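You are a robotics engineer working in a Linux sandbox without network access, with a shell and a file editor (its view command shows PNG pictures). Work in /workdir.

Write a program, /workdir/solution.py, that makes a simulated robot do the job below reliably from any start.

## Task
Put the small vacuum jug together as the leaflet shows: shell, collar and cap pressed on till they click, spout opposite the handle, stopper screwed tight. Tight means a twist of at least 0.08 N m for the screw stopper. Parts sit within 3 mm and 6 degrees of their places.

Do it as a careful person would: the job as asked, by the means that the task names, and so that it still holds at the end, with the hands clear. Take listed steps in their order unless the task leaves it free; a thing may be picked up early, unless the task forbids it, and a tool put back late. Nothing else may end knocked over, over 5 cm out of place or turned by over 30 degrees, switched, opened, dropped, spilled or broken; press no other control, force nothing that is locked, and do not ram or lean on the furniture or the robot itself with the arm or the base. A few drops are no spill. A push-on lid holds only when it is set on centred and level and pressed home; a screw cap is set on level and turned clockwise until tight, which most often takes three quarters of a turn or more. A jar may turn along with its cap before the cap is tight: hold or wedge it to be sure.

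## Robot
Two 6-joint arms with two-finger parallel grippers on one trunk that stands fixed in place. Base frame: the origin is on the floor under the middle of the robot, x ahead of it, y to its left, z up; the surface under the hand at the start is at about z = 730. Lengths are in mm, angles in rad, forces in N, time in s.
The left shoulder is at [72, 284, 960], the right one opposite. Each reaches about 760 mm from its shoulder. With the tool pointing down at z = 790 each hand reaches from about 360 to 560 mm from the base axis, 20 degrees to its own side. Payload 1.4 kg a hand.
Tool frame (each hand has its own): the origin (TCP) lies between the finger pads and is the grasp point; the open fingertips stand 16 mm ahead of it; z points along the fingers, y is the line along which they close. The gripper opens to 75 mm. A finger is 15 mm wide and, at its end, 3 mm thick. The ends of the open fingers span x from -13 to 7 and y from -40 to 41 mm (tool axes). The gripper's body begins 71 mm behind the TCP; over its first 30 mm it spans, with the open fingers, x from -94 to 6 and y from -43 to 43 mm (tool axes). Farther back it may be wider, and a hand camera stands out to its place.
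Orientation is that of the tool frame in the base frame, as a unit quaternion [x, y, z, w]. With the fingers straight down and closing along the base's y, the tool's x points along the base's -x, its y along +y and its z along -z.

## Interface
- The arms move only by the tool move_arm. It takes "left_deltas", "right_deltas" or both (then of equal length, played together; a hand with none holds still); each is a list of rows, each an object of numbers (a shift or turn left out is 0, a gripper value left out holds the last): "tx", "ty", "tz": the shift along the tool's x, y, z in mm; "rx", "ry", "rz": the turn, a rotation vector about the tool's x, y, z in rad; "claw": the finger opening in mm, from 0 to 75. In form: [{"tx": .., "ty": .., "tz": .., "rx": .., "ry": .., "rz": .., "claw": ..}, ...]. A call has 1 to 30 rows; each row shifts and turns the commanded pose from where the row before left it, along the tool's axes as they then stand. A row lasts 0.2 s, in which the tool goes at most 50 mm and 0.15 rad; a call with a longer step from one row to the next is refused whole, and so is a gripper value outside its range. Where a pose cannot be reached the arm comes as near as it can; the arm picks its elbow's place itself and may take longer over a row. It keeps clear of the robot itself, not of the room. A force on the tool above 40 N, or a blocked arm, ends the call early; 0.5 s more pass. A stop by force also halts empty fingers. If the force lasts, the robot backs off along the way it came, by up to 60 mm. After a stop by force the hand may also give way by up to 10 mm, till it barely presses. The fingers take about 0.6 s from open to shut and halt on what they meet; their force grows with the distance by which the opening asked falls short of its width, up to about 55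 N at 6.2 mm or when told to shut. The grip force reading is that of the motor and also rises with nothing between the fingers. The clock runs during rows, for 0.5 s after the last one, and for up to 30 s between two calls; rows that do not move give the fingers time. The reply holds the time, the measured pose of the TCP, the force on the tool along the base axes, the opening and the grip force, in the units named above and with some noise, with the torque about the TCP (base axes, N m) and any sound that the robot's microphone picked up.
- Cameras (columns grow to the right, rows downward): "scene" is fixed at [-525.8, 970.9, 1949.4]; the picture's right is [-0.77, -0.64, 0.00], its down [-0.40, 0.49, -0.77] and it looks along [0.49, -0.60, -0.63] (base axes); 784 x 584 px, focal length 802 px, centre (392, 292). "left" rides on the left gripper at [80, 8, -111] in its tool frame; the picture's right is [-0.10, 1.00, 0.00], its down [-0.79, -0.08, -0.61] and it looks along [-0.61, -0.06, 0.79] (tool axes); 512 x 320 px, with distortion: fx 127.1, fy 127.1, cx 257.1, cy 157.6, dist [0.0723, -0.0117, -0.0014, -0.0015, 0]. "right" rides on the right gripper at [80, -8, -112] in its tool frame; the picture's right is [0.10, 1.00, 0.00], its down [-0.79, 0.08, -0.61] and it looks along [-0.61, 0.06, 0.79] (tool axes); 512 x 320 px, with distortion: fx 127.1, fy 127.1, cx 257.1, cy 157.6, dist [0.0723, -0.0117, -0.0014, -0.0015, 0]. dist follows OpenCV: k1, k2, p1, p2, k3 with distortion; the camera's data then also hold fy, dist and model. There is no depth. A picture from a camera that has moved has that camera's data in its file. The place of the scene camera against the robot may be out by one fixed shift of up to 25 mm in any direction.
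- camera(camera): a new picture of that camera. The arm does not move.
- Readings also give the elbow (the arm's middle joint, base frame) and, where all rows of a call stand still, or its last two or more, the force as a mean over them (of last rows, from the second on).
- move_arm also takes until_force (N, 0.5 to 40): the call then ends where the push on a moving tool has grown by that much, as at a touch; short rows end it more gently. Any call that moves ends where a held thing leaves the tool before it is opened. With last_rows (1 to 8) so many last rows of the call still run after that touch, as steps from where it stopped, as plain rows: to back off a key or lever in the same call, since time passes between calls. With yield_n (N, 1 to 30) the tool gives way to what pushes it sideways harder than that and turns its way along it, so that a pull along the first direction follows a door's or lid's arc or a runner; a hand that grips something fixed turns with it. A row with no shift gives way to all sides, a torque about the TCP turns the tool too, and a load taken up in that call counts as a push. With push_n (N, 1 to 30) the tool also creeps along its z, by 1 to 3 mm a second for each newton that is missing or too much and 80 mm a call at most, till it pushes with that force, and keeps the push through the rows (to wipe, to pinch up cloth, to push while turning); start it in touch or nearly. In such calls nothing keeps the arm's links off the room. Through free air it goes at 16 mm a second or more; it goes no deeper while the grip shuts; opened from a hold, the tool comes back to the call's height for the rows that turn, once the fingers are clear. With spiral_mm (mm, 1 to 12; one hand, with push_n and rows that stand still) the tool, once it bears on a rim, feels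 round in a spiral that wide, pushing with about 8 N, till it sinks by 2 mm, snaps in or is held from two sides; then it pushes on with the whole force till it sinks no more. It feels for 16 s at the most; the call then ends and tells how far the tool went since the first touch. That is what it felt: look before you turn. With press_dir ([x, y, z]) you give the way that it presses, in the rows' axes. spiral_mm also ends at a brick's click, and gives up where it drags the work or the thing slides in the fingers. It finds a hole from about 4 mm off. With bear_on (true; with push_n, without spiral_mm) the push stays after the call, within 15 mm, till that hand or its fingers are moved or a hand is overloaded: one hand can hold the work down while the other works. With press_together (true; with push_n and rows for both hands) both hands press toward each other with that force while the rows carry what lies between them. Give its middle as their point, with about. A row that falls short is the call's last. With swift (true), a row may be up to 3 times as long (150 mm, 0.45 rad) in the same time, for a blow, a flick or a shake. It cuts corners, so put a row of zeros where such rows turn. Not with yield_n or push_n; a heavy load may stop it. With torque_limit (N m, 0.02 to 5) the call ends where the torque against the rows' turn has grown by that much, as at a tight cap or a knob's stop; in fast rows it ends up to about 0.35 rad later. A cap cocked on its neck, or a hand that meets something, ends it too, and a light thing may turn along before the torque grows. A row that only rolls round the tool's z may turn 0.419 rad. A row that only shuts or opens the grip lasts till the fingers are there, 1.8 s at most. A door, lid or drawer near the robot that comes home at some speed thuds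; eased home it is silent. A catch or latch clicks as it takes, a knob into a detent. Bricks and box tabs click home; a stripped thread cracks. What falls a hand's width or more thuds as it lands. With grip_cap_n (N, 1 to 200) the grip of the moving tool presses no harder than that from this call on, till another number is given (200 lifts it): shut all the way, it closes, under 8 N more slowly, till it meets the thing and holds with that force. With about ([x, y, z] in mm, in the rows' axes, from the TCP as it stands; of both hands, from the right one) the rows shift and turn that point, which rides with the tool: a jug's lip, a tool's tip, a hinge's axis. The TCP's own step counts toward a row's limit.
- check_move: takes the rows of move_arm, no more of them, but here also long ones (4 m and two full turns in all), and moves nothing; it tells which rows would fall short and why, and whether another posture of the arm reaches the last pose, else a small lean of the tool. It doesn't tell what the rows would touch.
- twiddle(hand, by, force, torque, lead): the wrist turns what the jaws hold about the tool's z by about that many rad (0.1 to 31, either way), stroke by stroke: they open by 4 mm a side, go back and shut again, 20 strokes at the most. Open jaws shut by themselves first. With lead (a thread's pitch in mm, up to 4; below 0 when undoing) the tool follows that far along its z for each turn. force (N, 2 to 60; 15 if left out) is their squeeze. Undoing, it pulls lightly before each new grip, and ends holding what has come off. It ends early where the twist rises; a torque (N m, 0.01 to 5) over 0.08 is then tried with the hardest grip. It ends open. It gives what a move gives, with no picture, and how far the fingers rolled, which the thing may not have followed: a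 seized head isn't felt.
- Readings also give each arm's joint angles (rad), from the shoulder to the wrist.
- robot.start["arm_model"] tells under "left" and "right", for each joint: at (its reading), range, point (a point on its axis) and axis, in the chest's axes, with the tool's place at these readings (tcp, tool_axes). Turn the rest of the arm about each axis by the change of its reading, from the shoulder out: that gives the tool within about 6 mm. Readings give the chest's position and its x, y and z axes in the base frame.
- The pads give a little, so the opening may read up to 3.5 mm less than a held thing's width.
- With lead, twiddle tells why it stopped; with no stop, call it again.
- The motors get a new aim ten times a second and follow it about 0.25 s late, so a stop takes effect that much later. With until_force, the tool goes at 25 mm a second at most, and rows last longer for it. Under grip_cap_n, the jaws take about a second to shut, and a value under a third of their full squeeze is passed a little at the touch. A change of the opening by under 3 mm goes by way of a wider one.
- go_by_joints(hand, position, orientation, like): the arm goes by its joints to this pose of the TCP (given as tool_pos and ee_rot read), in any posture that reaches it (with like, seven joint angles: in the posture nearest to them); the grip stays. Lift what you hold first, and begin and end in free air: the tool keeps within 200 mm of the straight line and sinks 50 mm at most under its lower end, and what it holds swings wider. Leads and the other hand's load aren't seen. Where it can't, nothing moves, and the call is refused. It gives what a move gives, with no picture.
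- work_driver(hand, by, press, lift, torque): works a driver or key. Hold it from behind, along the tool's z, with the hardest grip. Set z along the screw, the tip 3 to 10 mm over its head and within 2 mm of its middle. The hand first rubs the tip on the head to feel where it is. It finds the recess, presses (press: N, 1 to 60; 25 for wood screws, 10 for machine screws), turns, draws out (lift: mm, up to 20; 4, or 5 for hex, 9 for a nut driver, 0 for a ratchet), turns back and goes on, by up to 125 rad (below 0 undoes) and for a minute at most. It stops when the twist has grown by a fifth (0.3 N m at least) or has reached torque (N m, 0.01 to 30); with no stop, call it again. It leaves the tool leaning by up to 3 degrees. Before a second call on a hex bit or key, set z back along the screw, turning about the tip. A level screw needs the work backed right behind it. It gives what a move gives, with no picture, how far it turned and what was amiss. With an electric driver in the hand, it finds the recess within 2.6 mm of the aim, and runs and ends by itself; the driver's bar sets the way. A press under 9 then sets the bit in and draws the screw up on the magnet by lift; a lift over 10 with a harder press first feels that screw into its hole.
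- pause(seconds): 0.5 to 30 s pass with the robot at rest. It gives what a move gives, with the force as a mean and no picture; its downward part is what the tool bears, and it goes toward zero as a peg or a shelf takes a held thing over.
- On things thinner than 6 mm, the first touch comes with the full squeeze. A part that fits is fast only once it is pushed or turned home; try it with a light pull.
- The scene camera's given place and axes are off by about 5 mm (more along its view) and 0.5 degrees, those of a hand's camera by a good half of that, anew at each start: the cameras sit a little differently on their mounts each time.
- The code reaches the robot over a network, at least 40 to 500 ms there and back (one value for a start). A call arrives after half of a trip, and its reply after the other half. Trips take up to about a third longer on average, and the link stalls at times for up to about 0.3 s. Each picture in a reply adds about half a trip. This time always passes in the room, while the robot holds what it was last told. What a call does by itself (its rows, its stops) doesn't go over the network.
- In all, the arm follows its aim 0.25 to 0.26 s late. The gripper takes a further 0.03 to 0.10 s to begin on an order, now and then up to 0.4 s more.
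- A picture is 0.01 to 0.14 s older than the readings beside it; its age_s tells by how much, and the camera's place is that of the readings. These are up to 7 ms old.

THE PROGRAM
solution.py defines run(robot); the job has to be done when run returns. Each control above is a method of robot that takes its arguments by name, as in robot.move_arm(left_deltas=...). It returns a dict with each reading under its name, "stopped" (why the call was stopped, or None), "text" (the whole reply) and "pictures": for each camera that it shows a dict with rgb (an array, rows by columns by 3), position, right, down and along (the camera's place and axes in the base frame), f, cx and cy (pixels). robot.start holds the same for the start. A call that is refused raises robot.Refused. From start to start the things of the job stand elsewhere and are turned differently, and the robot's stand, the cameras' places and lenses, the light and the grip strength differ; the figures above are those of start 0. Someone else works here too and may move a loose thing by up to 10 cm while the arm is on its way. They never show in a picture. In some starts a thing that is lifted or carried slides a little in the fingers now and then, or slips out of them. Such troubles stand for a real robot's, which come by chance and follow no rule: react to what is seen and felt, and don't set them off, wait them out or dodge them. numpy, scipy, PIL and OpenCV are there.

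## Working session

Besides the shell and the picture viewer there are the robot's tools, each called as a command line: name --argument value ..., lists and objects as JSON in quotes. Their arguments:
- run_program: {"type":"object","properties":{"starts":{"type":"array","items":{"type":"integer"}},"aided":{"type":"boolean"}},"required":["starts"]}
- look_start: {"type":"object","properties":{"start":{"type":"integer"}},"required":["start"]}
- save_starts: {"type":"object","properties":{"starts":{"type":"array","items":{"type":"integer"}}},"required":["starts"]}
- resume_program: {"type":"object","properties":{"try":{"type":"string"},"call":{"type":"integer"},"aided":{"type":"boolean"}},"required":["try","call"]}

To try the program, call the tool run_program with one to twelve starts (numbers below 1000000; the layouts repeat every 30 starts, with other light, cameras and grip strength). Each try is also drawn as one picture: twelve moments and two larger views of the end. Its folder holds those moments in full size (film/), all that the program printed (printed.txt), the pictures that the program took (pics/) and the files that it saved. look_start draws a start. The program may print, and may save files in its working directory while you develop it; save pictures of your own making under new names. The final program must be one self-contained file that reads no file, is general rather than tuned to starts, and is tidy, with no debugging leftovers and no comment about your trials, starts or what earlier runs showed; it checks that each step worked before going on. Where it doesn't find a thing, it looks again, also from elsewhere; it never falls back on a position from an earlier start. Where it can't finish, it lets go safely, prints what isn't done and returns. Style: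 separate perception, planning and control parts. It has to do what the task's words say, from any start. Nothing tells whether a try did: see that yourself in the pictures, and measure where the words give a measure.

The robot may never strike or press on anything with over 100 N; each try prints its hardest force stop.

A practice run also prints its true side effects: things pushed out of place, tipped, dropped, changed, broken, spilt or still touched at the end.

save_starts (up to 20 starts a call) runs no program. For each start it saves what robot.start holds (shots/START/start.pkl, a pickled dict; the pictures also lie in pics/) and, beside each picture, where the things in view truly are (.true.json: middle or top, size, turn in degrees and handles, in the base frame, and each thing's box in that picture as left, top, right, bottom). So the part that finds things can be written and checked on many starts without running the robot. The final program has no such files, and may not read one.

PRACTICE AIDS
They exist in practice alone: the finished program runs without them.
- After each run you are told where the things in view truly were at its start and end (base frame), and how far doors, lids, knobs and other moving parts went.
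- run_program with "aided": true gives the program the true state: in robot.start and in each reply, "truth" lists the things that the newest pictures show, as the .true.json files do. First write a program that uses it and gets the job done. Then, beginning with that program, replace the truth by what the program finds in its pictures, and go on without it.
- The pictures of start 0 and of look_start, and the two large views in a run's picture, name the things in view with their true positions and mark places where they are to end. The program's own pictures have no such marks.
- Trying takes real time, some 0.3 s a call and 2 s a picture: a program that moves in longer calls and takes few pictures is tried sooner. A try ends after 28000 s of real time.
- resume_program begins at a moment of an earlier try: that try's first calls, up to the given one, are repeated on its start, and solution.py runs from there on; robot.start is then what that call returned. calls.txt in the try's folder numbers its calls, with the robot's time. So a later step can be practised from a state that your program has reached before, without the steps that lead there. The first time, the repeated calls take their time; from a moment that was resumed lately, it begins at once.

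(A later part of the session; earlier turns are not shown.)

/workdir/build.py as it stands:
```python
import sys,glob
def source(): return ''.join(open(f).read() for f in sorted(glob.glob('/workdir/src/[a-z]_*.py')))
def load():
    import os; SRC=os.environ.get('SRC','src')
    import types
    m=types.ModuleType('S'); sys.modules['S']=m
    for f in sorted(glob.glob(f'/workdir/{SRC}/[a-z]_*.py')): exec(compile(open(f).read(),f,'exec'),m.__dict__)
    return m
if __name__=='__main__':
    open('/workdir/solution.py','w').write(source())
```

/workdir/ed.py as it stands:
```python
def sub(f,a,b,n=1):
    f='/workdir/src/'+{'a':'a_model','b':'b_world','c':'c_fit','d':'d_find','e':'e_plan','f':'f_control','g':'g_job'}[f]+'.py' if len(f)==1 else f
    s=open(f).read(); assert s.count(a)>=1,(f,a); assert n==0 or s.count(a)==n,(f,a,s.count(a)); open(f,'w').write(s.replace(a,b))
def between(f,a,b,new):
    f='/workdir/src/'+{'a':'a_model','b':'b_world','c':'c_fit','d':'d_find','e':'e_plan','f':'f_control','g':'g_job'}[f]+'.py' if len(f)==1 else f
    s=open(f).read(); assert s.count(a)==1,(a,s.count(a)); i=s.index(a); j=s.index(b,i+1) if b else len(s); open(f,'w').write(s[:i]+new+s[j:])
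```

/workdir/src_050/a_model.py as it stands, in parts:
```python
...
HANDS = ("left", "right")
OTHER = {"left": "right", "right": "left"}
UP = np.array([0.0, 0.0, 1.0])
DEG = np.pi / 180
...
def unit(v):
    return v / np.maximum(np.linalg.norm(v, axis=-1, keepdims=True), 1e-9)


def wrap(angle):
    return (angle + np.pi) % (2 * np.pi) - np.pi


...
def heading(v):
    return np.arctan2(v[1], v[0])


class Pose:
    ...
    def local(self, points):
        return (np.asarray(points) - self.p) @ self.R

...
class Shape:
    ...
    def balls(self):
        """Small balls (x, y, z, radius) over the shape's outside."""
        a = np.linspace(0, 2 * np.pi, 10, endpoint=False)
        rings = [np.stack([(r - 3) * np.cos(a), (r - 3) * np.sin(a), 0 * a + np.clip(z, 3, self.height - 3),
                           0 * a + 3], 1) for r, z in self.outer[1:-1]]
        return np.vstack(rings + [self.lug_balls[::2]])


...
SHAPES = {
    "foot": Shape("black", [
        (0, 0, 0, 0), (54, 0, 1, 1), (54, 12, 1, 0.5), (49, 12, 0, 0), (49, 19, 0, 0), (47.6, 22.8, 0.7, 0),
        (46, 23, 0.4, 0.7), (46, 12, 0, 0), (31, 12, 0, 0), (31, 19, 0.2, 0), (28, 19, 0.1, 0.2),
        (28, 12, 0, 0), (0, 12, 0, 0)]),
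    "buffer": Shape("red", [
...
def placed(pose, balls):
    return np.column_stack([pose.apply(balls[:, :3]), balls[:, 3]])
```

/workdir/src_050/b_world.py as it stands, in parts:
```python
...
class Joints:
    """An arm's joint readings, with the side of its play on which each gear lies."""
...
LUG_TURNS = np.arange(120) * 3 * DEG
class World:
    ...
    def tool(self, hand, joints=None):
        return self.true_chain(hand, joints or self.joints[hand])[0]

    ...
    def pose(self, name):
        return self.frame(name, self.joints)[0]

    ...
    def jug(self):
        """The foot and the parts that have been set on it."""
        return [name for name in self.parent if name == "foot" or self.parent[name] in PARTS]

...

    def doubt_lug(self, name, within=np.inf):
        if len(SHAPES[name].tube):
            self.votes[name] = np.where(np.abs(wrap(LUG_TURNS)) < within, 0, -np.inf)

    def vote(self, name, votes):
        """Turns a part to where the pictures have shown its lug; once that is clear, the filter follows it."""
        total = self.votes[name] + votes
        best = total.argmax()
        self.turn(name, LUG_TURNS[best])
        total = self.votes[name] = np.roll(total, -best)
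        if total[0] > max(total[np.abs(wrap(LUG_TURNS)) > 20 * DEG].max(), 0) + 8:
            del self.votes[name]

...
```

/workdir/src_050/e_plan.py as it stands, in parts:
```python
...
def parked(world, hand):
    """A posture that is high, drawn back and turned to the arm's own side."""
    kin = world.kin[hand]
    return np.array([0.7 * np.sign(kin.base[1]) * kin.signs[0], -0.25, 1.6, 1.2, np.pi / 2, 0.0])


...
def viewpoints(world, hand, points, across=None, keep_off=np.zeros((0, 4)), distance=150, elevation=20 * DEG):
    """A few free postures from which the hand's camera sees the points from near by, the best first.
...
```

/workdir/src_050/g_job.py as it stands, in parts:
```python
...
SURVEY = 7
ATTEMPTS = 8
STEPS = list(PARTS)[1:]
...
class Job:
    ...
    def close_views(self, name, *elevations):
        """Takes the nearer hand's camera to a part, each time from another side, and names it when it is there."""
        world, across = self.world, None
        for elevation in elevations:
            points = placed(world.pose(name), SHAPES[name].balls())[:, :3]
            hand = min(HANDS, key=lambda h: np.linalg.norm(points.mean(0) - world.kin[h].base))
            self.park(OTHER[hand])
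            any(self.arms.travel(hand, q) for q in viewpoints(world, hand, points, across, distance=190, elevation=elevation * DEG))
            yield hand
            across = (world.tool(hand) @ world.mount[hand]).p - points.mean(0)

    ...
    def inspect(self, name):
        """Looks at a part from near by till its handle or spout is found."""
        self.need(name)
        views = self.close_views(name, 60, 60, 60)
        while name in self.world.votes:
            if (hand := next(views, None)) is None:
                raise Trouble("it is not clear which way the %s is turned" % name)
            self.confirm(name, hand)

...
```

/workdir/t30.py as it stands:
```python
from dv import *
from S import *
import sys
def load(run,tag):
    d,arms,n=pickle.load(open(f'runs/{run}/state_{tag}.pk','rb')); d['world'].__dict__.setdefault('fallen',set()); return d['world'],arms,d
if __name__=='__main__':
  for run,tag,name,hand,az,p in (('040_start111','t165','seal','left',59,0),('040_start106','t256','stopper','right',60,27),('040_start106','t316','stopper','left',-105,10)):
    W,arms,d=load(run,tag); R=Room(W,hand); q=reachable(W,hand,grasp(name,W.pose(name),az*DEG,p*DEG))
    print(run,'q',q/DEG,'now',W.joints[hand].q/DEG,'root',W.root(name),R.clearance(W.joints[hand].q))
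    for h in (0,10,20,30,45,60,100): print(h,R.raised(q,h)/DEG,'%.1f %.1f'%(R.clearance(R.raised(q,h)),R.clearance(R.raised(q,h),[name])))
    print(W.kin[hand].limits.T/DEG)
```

```bash
cd /workdir; python - <<'E'
from ed import *
sub('b','''    def doubt_lug(self, name, within=np.inf):
        if len(SHAPES[name].tube):
            self.votes[name] = np.where(np.abs(wrap(LUG_TURNS)) < within, 0, -np.inf)
''','''    def doubt_lug(self, name, within=np.inf):
        """Leaves it to the pictures where a lug points. If it can't have turned far, it most likely hasn't turned at all."""
        if len(SHAPES[name].tube):
            turns = np.abs(wrap(LUG_TURNS))
            self.votes[name] = np.where(turns < within, 2.5 * np.isfinite(within) * np.exp(-(turns / (20 * DEG)) ** 4), -np.inf)
''')
sub('b','''        total = self.votes[name] + votes
''','''        if name in self.jug():  # from up there the lug may lie against the dark floor, so a want of contrast tells little
            votes = np.maximum(votes, -1)
        total = self.votes[name] + votes
''')
sub('g','''        """Takes the nearer hand's camera to a part, each time from another side, and names it when it is there."""
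        world, across = self.world, None
        for elevation in elevations:
''','''        """Takes the nearer hand's camera to a part, and names it when it is there.

        It comes each time from another side; on the jug, from where the spout stands out sideways.
        """
        world, across = self.world, None
        for elevation in elevations:
            across = world.pose(name).R[:, 0] if name in world.jug() else across
''')
sub('g','views = self.close_views(name, 60, 60, 60)','views = self.close_views(name, 60, 60, 60, 45, 70)')
sub('g','ATTEMPTS = 8','ATTEMPTS = 10')
E
grep -n "doubt_lug\|close_views\|inspect(" src/*.py; python build.py; python tidy.py | head -4; cat > t82.py <<'E'
from t30 import *
import glob
for f in sorted(glob.glob('runs/04[34]_start*/state_pre_infuser.pk'))[:6]:
    W,arms,d=load(f.split('/')[1],'pre_infuser'); W.fallen={}
    pts=placed(W.pose('collar'),SHAPES['collar'].balls())[:,:3]; hand=min(HANDS,key=lambda h:np.linalg.norm(pts.mean(0)-W.kin[h].base)); W.joints[OTHER[hand]]=Joints(parked(W,OTHER[hand])); o=[]
    for el in (60,60,45,70):
        qs=viewpoints(W,hand,pts,W.pose('collar').R[:,0],distance=190,elevation=el*DEG); e=W.pose('collar').local((W.tool(hand,Joints(qs[0]))@W.mount[hand]).p)-UP*20
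        o.append('az %.0f el %.0f d %.0f'%(heading(e)/DEG,np.degrees(np.arcsin(unit(e)[2])),np.linalg.norm(e)))
    print(f.split('/')[1],hand,o)
W.doubt_lug('collar',50*DEG); print(np.round(W.votes['collar'][:20],1)); W.vote('collar',np.where(np.arange(120)==1,6.9,-3.)); print('collar' in W.votes)
W.doubt_lug('collar'); print(W.votes['collar'][:5],W.votes['collar'].min())
E
OMP_NUM_THREADS=1 python t82.py
```

```text
src/b_world.py:206:            self.doubt_lug(name)
src/b_world.py:221:    def doubt_lug(self, name, within=np.inf):
src/g_job.py:114:    def close_views(self, name, *elevations):
src/g_job.py:133:    def inspect(self, name):
src/g_job.py:136:        views = self.close_views(name, 60, 60, 60, 45, 70)
src/g_job.py:145:        if choose_rest(self.world, [self.arms.picture(hand) for hand in self.close_views(name, 55, 30, 40)], name) < 2 * SEEN:
src/g_job.py:450:            self.inspect(needed)
src/g_job.py:460:        self.inspect("foot")
src/g_job.py:500:                self.world.doubt_lug(name)
src/g_job.py:550:        world.doubt_lug(name, 50 * DEG)
src/g_job.py:551:        self.inspect(name)
once: ['run', '__matmul__']
undefined top k
undefined top r
2670 lines, longest 146 over 125: 33
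044_start126 left ['az -84 el 64 d 195', 'az -74 el 61 d 196', 'az -92 el 50 d 194', 'az 86 el 70 d 189']
044_start133 left ['az 83 el 50 d 192', 'az 92 el 54 d 188', 'az 93 el 51 d 190', 'az 88 el 70 d 201']
044_start134 right ['az -97 el 59 d 188', 'az -87 el 61 d 196', 'az -85 el 46 d 191', 'az -99 el 70 d 189']
044_start136 left ['az 75 el 57 d 189', 'az 74 el 51 d 189', 'az 77 el 44 d 197', 'az 87 el 70 d 189']
044_start138 left ['az 73 el 61 d 193', 'az 92 el 58 d 194', 'az 97 el 48 d 188', 'az 93 el 67 d 189']
044_start141 left ['az 84 el 60 d 196', 'az 89 el 60 d 202', 'az 77 el 46 d 190', 'az 91 el 69 d 188']
[ 2.5  2.5  2.5  2.4  2.2  1.8  1.3  0.7  0.3  0.1  0.   0.   0.   0.   0.   0.   0.  -inf -inf -inf]
False
[0. 0. 0. 0. 0.] 0.0
```

```bash
cd /workdir; rm -rf src_053; cp -r src src_053; cp solution.py solution_053.py; python -c "import solution; print(solution.run)"
```

```text
<function run at 0x7f9f3d1a7240>
```

run_program --starts '[321,322,323,324,325,326,327,328,329,330,331,332]'

```text
start 321: the program ran to its end; ended at 1037 s after 437 calls; force stops 0; side effects: none; picture: runs/054_start321/film.png
truly, at the start (base frame, mm): jug foot middle [353.0, 71.0, 741.0], turned 51.0 degrees; buffer ring middle [357.0, 328.0, 738.0], turned -50.0 degrees; silvered liner middle [370.0, 210.0, 805.0], turned 83.0 degrees; sealing ring middle [219.0, 338.0, 735.0], turned 154.0 degrees; tea infuser middle [484.0, 219.0, 770.0], turned -125.0 degrees; steel shell middle [481.0, 558.0, 804.0], turned -135.0 degrees; pouring collar middle [502.0, 39.0, 750.0], turned -20.0 degrees; screw stopper middle [331.0, -61.0, 743.0], turned 6.0 degrees; steel cap middle [396.0, -274.0, 737.0], turned 175.0 degrees; leaflet middle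 [678.0, 119.0, 863.0], turned -86.0 degrees
truly, at the end (base frame, mm): jug foot middle [353.0, 71.0, 741.0], turned 49.0 degrees; steel shell middle [341.0, 53.0, 816.0], turned 57.0 degrees; pouring collar middle [357.0, 79.0, 897.0], turned 58.0 degrees; screw stopper middle [353.0, 71.0, 923.0], turned -161.0 degrees; steel cap middle [353.0, 71.0, 934.0], turned -129.0 degrees
The jug is put together.

start 322: the program ran to its end; ended at 1328 s after 560 calls; force stops 0; side effects: none; picture: runs/054_start322/film.png
truly, at the start (base frame, mm): jug foot middle [656.0, -193.0, 741.0], turned 100.0 degrees; buffer ring middle [638.0, -24.0, 738.0], turned -18.0 degrees; silvered liner middle [528.0, 64.0, 805.0], turned 133.0 degrees; sealing ring middle [425.0, -1.0, 735.0], turned 103.0 degrees; tea infuser middle [530.0, -363.0, 770.0], turned 51.0 degrees; steel shell middle [481.0, 395.0, 804.0], turned 178.0 degrees; pouring collar middle [521.0, -73.0, 750.0], turned -50.0 degrees; screw stopper middle [391.0, -200.0, 743.0], turned 52.0 degrees; steel cap middle [422.0, -301.0, 737.0], turned -174.0 degrees
truly, at the end (base frame, mm): jug foot middle [440.0, 212.0, 741.0], turned 136.0 degrees; steel shell middle [458.0, 200.0, 816.0], turned 146.0 degrees; pouring collar middle [433.0, 217.0, 897.0], turned 147.0 degrees; screw stopper middle [440.0, 212.0, 923.0], turned -86.0 degrees; steel cap middle [440.0, 212.0, 934.0], turned -101.0 degrees
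The jug is put together.

start 323: the program ran to its end; ended at 1248 s after 470 calls; force stops 0; side effects: none; picture: runs/054_start323/film.png
truly, at the start (base frame, mm): jug foot middle [350.0, -53.0, 741.0], turned -58.0 degrees; buffer ring middle [380.0, 239.0, 738.0], turned 98.0 degrees; silvered liner middle [586.0, -140.0, 805.0], turned 172.0 degrees; sealing ring middle [376.0, -219.0, 735.0], turned -94.0 degrees; tea infuser middle [272.0, -280.0, 770.0], turned 95.0 degrees; steel shell middle [586.0, 124.0, 804.0], turned -26.0 degrees; pouring collar middle [622.0, -18.0, 750.0], turned 158.0 degrees; screw stopper middle [488.0, -67.0, 743.0], turned -92.0 degrees; steel cap middle [419.0, -333.0, 737.0], turned 114.0 degrees
truly, at the end (base frame, mm): jug foot middle [347.0, -51.0, 741.0], turned -68.0 degrees; steel shell middle [334.0, -33.0, 816.0], turned -53.0 degrees; pouring collar middle [353.0, -58.0, 897.0], turned -53.0 degrees; screw stopper middle [347.0, -51.0, 923.0], turned 61.0 degrees; steel cap middle [347.0, -51.0, 934.0], turned 158.0 degrees
The jug is put together.

start 324: the program ran to its end; ended at 1220 s after 464 calls; force stops 0; side effects: none; picture: runs/054_start324/film.png
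truly, at the start (base frame, mm): jug foot middle [331.0, 263.0, 741.0], turned -96.0 degrees; buffer ring middle [498.0, 195.0, 738.0], turned 45.0 degrees; silvered liner middle [521.0, 76.0, 805.0], turned -150.0 degrees; sealing ring middle [295.0, 32.0, 735.0], turned 53.0 degrees; tea infuser middle [407.0, 164.0, 770.0], turned 8.0 degrees; steel shell middle [445.0, 467.0, 804.0], turned 85.0 degrees; pouring collar middle [565.0, -106.0, 750.0], turned -3.0 degrees; screw stopper middle [397.0, 0.0, 743.0], turned 110.0 degrees; steel cap middle [303.0, -197.0, 737.0], turned 58.0 degrees; leaflet middle [729.0, 123.0, 863.0], turned -92.0 degrees
truly, at the end (base frame, mm): jug foot middle [330.0, 263.0, 741.0], turned -98.0 degrees; steel shell middle [313.0, 250.0, 816.0], turned 38.0 degrees; pouring collar middle [337.0, 269.0, 897.0], turned 39.0 degrees; screw stopper middle [330.0, 263.0, 923.0], turned -30.0 degrees; steel cap middle [330.0, 263.0, 934.0], turned 114.0 degrees
Trouble with the cap: the cap is not where it should be
The jug is put together.

start 325: the program ran to its end; ended at 1101 s after 454 calls; force stops 0; side effects: none; picture: runs/054_start325/film.png
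truly, at the start (base frame, mm): jug foot middle [397.0, 23.0, 741.0], turned -19.0 degrees; buffer ring middle [291.0, 209.0, 738.0], turned 169.0 degrees; silvered liner middle [401.0, 181.0, 805.0], turned -159.0 degrees; sealing ring middle [264.0, -37.0, 735.0], turned -10.0 degrees; tea infuser middle [485.0, -164.0, 770.0], turned 4.0 degrees; steel shell middle [296.0, 363.0, 804.0], turned 5.0 degrees; pouring collar middle [280.0, -226.0, 750.0], turned -54.0 degrees; screw stopper middle [399.0, -108.0, 743.0], turned 64.0 degrees; steel cap middle [490.0, -289.0, 737.0], turned 38.0 degrees
truly, at the end (base frame, mm): jug foot middle [396.0, 25.0, 741.0], turned -25.0 degrees; steel shell middle [378.0, 38.0, 816.0], turned -37.0 degrees; pouring collar middle [403.0, 20.0, 897.0], turned -36.0 degrees; screw stopper middle [396.0, 25.0, 923.0], turned -96.0 degrees; steel cap middle [396.0, 25.0, 934.0], turned 74.0 degrees
Trouble with the shell: the shell is not where it should be
The jug is put together.

start 326: the program ran to its end; ended at 1183 s after 497 calls; force stops 0; side effects: none; picture: runs/054_start326/film.png
truly, at the start (base frame, mm): jug foot middle [509.0, 288.0, 741.0], turned -111.0 degrees; buffer ring middle [376.0, 339.0, 738.0], turned -138.0 degrees; silvered liner middle [448.0, 142.0, 805.0], turned 175.0 degrees; sealing ring middle [337.0, 74.0, 735.0], turned 32.0 degrees; tea infuser middle [668.0, -18.0, 770.0], turned 108.0 degrees; steel shell middle [395.0, 545.0, 804.0], turned -30.0 degrees; pouring collar middle [519.0, 37.0, 750.0], turned 172.0 degrees; screw stopper middle [412.0, -190.0, 743.0], turned 42.0 degrees; steel cap middle [411.0, -41.0, 737.0], turned -77.0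 degrees
truly, at the end (base frame, mm): jug foot middle [364.0, 234.0, 741.0], turned -143.0 degrees; steel shell middle [383.0, 246.0, 816.0], turned -149.0 degrees; pouring collar middle [356.0, 230.0, 897.0], turned -150.0 degrees; screw stopper middle [364.0, 234.0, 923.0], turned -92.0 degrees; steel cap middle [364.0, 234.0, 934.0], turned -46.0 degrees
Trouble with the infuser: the hand does not get to the infuser
The jug is put together.

start 327: the program ran to its end; ended at 1131 s after 434 calls; force stops 0; side effects: none; picture: runs/054_start327/film.png
truly, at the start (base frame, mm): jug foot middle [325.0, 32.0, 741.0], turned 15.0 degrees; buffer ring middle [335.0, 171.0, 738.0], turned -8.0 degrees; silvered liner middle [391.0, 277.0, 805.0], turned -17.0 degrees; sealing ring middle [335.0, -180.0, 735.0], turned 74.0 degrees; tea infuser middle [536.0, -153.0, 770.0], turned 15.0 degrees; steel shell middle [321.0, 440.0, 804.0], turned 123.0 degrees; pouring collar middle [485.0, 31.0, 750.0], turned -70.0 degrees; screw stopper middle [470.0, 147.0, 743.0], turned 59.0 degrees; steel cap middle [248.0, -330.0, 737.0], turned 24.0 degrees; leaflet middle [714.0, 15.0, 863.0], turned -98.0 degrees
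truly, at the end (base frame, mm): jug foot middle [324.0, 34.0, 741.0], turned 6.0 degrees; steel shell middle [304.0, 43.0, 816.0], turned -24.0 degrees; pouring collar middle [332.0, 30.0, 897.0], turned -26.0 degrees; screw stopper middle [324.0, 34.0, 923.0], turned -162.0 degrees; steel cap middle [324.0, 34.0, 934.0], turned 142.0 degrees
The jug is put together.

start 328: the program ran to its end; ended at 1116 s after 461 calls; force stops 0; side effects: none; picture: runs/054_start328/film.png
truly, at the start (base frame, mm): jug foot middle [338.0, -16.0, 741.0], turned -6.0 degrees; buffer ring middle [292.0, 105.0, 738.0], turned 56.0 degrees; silvered liner middle [504.0, 85.0, 805.0], turned 147.0 degrees; sealing ring middle [429.0, -370.0, 735.0], turned -87.0 degrees; tea infuser middle [548.0, -99.0, 770.0], turned -84.0 degrees; steel shell middle [543.0, 245.0, 804.0], turned -93.0 degrees; pouring collar middle [328.0, -346.0, 750.0], turned -99.0 degrees; screw stopper middle [463.0, -169.0, 743.0], turned -10.0 degrees; steel cap middle [615.0, -364.0, 737.0], turned -138.0 degrees
truly, at the end (base frame, mm): jug foot middle [335.0, -16.0, 741.0], turned -16.0 degrees; steel shell middle [349.0, 1.0, 816.0], turned -130.0 degrees; pouring collar middle [329.0, -23.0, 897.0], turned -131.0 degrees; screw stopper middle [335.0, -16.0, 923.0], turned -169.0 degrees; steel cap middle [335.0, -16.0, 934.0], turned -90.0 degrees
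Trouble with the liner: the liner is not where it should be
The jug is put together.

start 329: the program ran to its end; ended at 1282 s after 500 calls; force stops 0; side effects: none; picture: runs/054_start329/film.png
truly, at the start (base frame, mm): jug foot middle [682.0, 13.0, 741.0], turned -104.0 degrees; buffer ring middle [603.0, 241.0, 738.0], turned 45.0 degrees; silvered liner middle [543.0, 57.0, 805.0], turned 102.0 degrees; sealing ring middle [580.0, -274.0, 735.0], turned -173.0 degrees; tea infuser middle [407.0, -220.0, 770.0], turned -51.0 degrees; steel shell middle [466.0, 252.0, 804.0], turned -114.0 degrees; pouring collar middle [511.0, -128.0, 750.0], turned 93.0 degrees; screw stopper middle [434.0, -66.0, 743.0], turned 81.0 degrees; steel cap middle [548.0, -389.0, 737.0], turned 167.0 degrees
truly, at the end (base frame, mm): jug foot middle [433.0, 33.0, 741.0], turned -111.0 degrees; steel shell middle [456.0, 32.0, 816.0], turned 177.0 degrees; pouring collar middle [425.0, 33.0, 897.0], turned 178.0 degrees; screw stopper middle [433.0, 33.0, 923.0], turned -133.0 degrees; steel cap middle [433.0, 33.0, 934.0], turned -134.0 degrees
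The jug is put together.

start 330: the program ran to its end; ended at 1310 s after 521 calls; force stops 0; side effects: none; picture: runs/054_start330/film.png
truly, at the start (base frame, mm): jug foot middle [389.0, -37.0, 741.0], turned 40.0 degrees; buffer ring middle [243.0, -129.0, 738.0], turned 104.0 degrees; silvered liner middle [273.0, 138.0, 805.0], turned -15.0 degrees; sealing ring middle [236.0, -37.0, 735.0], turned -136.0 degrees; tea infuser middle [217.0, -250.0, 770.0], turned -115.0 degrees; steel shell middle [346.0, 356.0, 804.0], turned -85.0 degrees; pouring collar middle [476.0, -299.0, 750.0], turned -160.0 degrees; screw stopper middle [374.0, -249.0, 743.0], turned 11.0 degrees; steel cap middle [332.0, -368.0, 737.0], turned 87.0 degrees; leaflet middle [677.0, 46.0, 863.0], turned -86.0 degrees
truly, at the end (base frame, mm): jug foot middle [389.0, -37.0, 741.0], turned 38.0 degrees; steel shell middle [404.0, -21.0, 816.0], turned -133.0 degrees; pouring collar middle [382.0, -43.0, 897.0], turned -136.0 degrees; screw stopper middle [389.0, -37.0, 923.0], turned -158.0 degrees; steel cap middle [389.0, -37.0, 934.0], turned 133.0 degrees
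Trouble with the collar: stopped in row 7 (right hand): the held thing left the tool; the commanded pose is now the measured one
Trouble with the collar: the collar is not where it should be
The jug is put together.

start 331: the program ran to its end; ended at 1123 s after 463 calls; force stops 0; side effects: none; picture: runs/054_start331/film.png
truly, at the start (base frame, mm): jug foot middle [325.0, 44.0, 741.0], turned -179.0 degrees; buffer ring middle [439.0, 75.0, 738.0], turned 95.0 degrees; silvered liner middle [575.0, 262.0, 805.0], turned -176.0 degrees; sealing ring middle [293.0, 189.0, 735.0], turned -77.0 degrees; tea infuser middle [481.0, -154.0, 770.0], turned 110.0 degrees; steel shell middle [382.0, 337.0, 804.0], turned -124.0 degrees; pouring collar middle [263.0, -251.0, 750.0], turned -114.0 degrees; screw stopper middle [458.0, -256.0, 743.0], turned -45.0 degrees; steel cap middle [368.0, -105.0, 737.0], turned -23.0 degrees; leaflet middle [729.0, -54.0, 863.0], turned -91.0 degrees
truly, at the end (base frame, mm): jug foot middle [325.0, 46.0, 741.0], turned 173.0 degrees; steel shell middle [345.0, 53.0, 816.0], turned -161.0 degrees; pouring collar middle [316.0, 43.0, 897.0], turned -162.0 degrees; screw stopper middle [325.0, 46.0, 923.0], turned 169.0 degrees; steel cap middle [325.0, 46.0, 934.0], turned -7.0 degrees
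The jug is put together.

start 332: the program ran to its end; ended at 1259 s after 474 calls; force stops 0; side effects: none; picture: runs/054_start332/film.png
truly, at the start (base frame, mm): jug foot middle [317.0, 11.0, 741.0], turned 13.0 degrees; buffer ring middle [451.0, 311.0, 738.0], turned -72.0 degrees; silvered liner middle [405.0, 164.0, 805.0], turned -150.0 degrees; sealing ring middle [277.0, -294.0, 735.0], turned 98.0 degrees; tea infuser middle [543.0, -32.0, 770.0], turned 102.0 degrees; steel shell middle [286.0, 416.0, 804.0], turned 91.0 degrees; pouring collar middle [344.0, -142.0, 750.0], turned 125.0 degrees; screw stopper middle [538.0, -311.0, 743.0], turned -154.0 degrees; steel cap middle [368.0, -355.0, 737.0], turned 24.0 degrees
truly, at the end (base frame, mm): jug foot middle [315.0, 13.0, 741.0], turned 9.0 degrees; steel shell middle [307.0, -8.0, 816.0], turned 70.0 degrees; pouring collar middle [318.0, 21.0, 897.0], turned 69.0 degrees; screw stopper middle [315.0, 13.0, 923.0], turned 84.0 degrees; steel cap middle [315.0, 13.0, 934.0], turned 95.0 degrees
Trouble with the seal: the seal is not where it should be
The jug is put together.
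```

```bash
cd /workdir; python - <<'E'
import cv2,numpy as np
ims=[]
for s in range(321,333):
    im=cv2.imread(f'runs/054_start{s}/film.png'); im=im[600:,:640].copy(); cv2.putText(im,str(s),(4,20),0,.7,(0,255,255),2); ims.append(im)
cv2.imwrite('v.png',np.vstack([np.hstack(ims[i:i+3]) for i in range(0,12,3)]))
E
cmp solution.py runs/054_start321/solution.py && echo same; grep -n -i -E "open\(|pickle|truth|start [0-9]|trial|debug|todo|earlier run|np\.save|imwrite|sleep" solution.py; grep -n "#" solution.py | grep -v "====" ; sed -n 1,45p solution.py
```

```text
same
1219:def rest_trials(world, album, name, place):
1249:    support, memory = max(rest_trials(world, album, name, place), key=lambda trial: trial[0])
25:# Model
321:    width: float        # between the fingers
322:    tip: float          # height of the fingertips above its bottom
323:    weight: float       # N
324:    on: str = None      # the part that bears it
325:    seat: float = 0     # height of its bottom above that part's bottom
326:    gates: tuple = ()   # narrow places on the way down: (its own height, other part, that part's height)
328:    aside: float = 0    # how far from its axis it is held
431:# Perception
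487:    ARM_ERRORS = {  # name: (means, standard deviations)
511:        self.known = np.zeros((0, 2))            # places where parts have stood, so where the table surely is
512:        self.fallen = {}                         # parts that may not stand upright, with the places where they were lost
513:        self.failed = {h: [] for h in HANDS}     # postures of the grips that did not get the present step done
515:    # ---- arms
569:    # ---- frames
605:    # ---- parts
657:        if name in self.jug():  # from up there the lug may lie against the dark floor, so a want of contrast tells little
730:TINTS = {  # by colour: a measure of linear light that is higher on such a part than round it
1007:    CUES = ((3.0, 0.45, 1.0), (1.0, 0.5, 0.85), (1.5, 0.6, 0.95))  # worth, level that tells nothing, best level
1255:# Planning
1460:    along: float = None  # where on its axis a part is pinched that does not stand upright
1728:        elif gap > 2 and not (inverted and len(shape.tube) and turned.R[2, 0] < 0.85):  # a spout has to come on top
1785:# Control
1788:FIRM = 30  # N, the fingers' force on a part that is carried
2017:# Job
2027:LAID_ON = {"collar": 4, "stopper": Thread.DEPTH + 4.5}  # height above the seat at which the fingers let go
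2039:    # ---- looking
2162:    # ---- moving
2185:    # ---- handling
2247:    # ---- setting a part on the jug
2479:    # ---- putting things right
2618:    # ---- the whole job
"""Assembles the small vacuum jug with two soft, uncalibrated arms.

Model:      shapes of the parts and of the robot, and the arms' kinematics.
Perception: finds the parts and fits their outlines in the pictures; one filter holds
            the parts' poses together with the errors of the arms and cameras.
Planning:   chooses grips, the place of the jug, viewpoints and free paths.
Control:    moves the arms against their friction, and grips, sets on and presses.
Job:        the leaflet's steps, each checked before the next one begins.

Lengths are in mm, angles in rad. "World" is the base frame with the table top at TABLE.
"""
import contextlib
import copy
import functools
import itertools
from typing import NamedTuple

import cv2
import numpy as np
from scipy.spatial import ConvexHull
from scipy.spatial.distance import cdist
from scipy.spatial.transform import Rotation

# ======================================================================================
# Model
# ======================================================================================

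TABLE = 730.0
HANDS = ("left", "right")
OTHER = {"left": "right", "right": "left"}
UP = np.array([0.0, 0.0, 1.0])
DEG = np.pi / 180
OPEN, SHUT = 75.0, 1.0
DICE = np.random.default_rng(0)


def unit(v):
    return v / np.maximum(np.linalg.norm(v, axis=-1, keepdims=True), 1e-9)


def wrap(angle):
    return (angle + np.pi) % (2 * np.pi) - np.pi


def skew(v):
```

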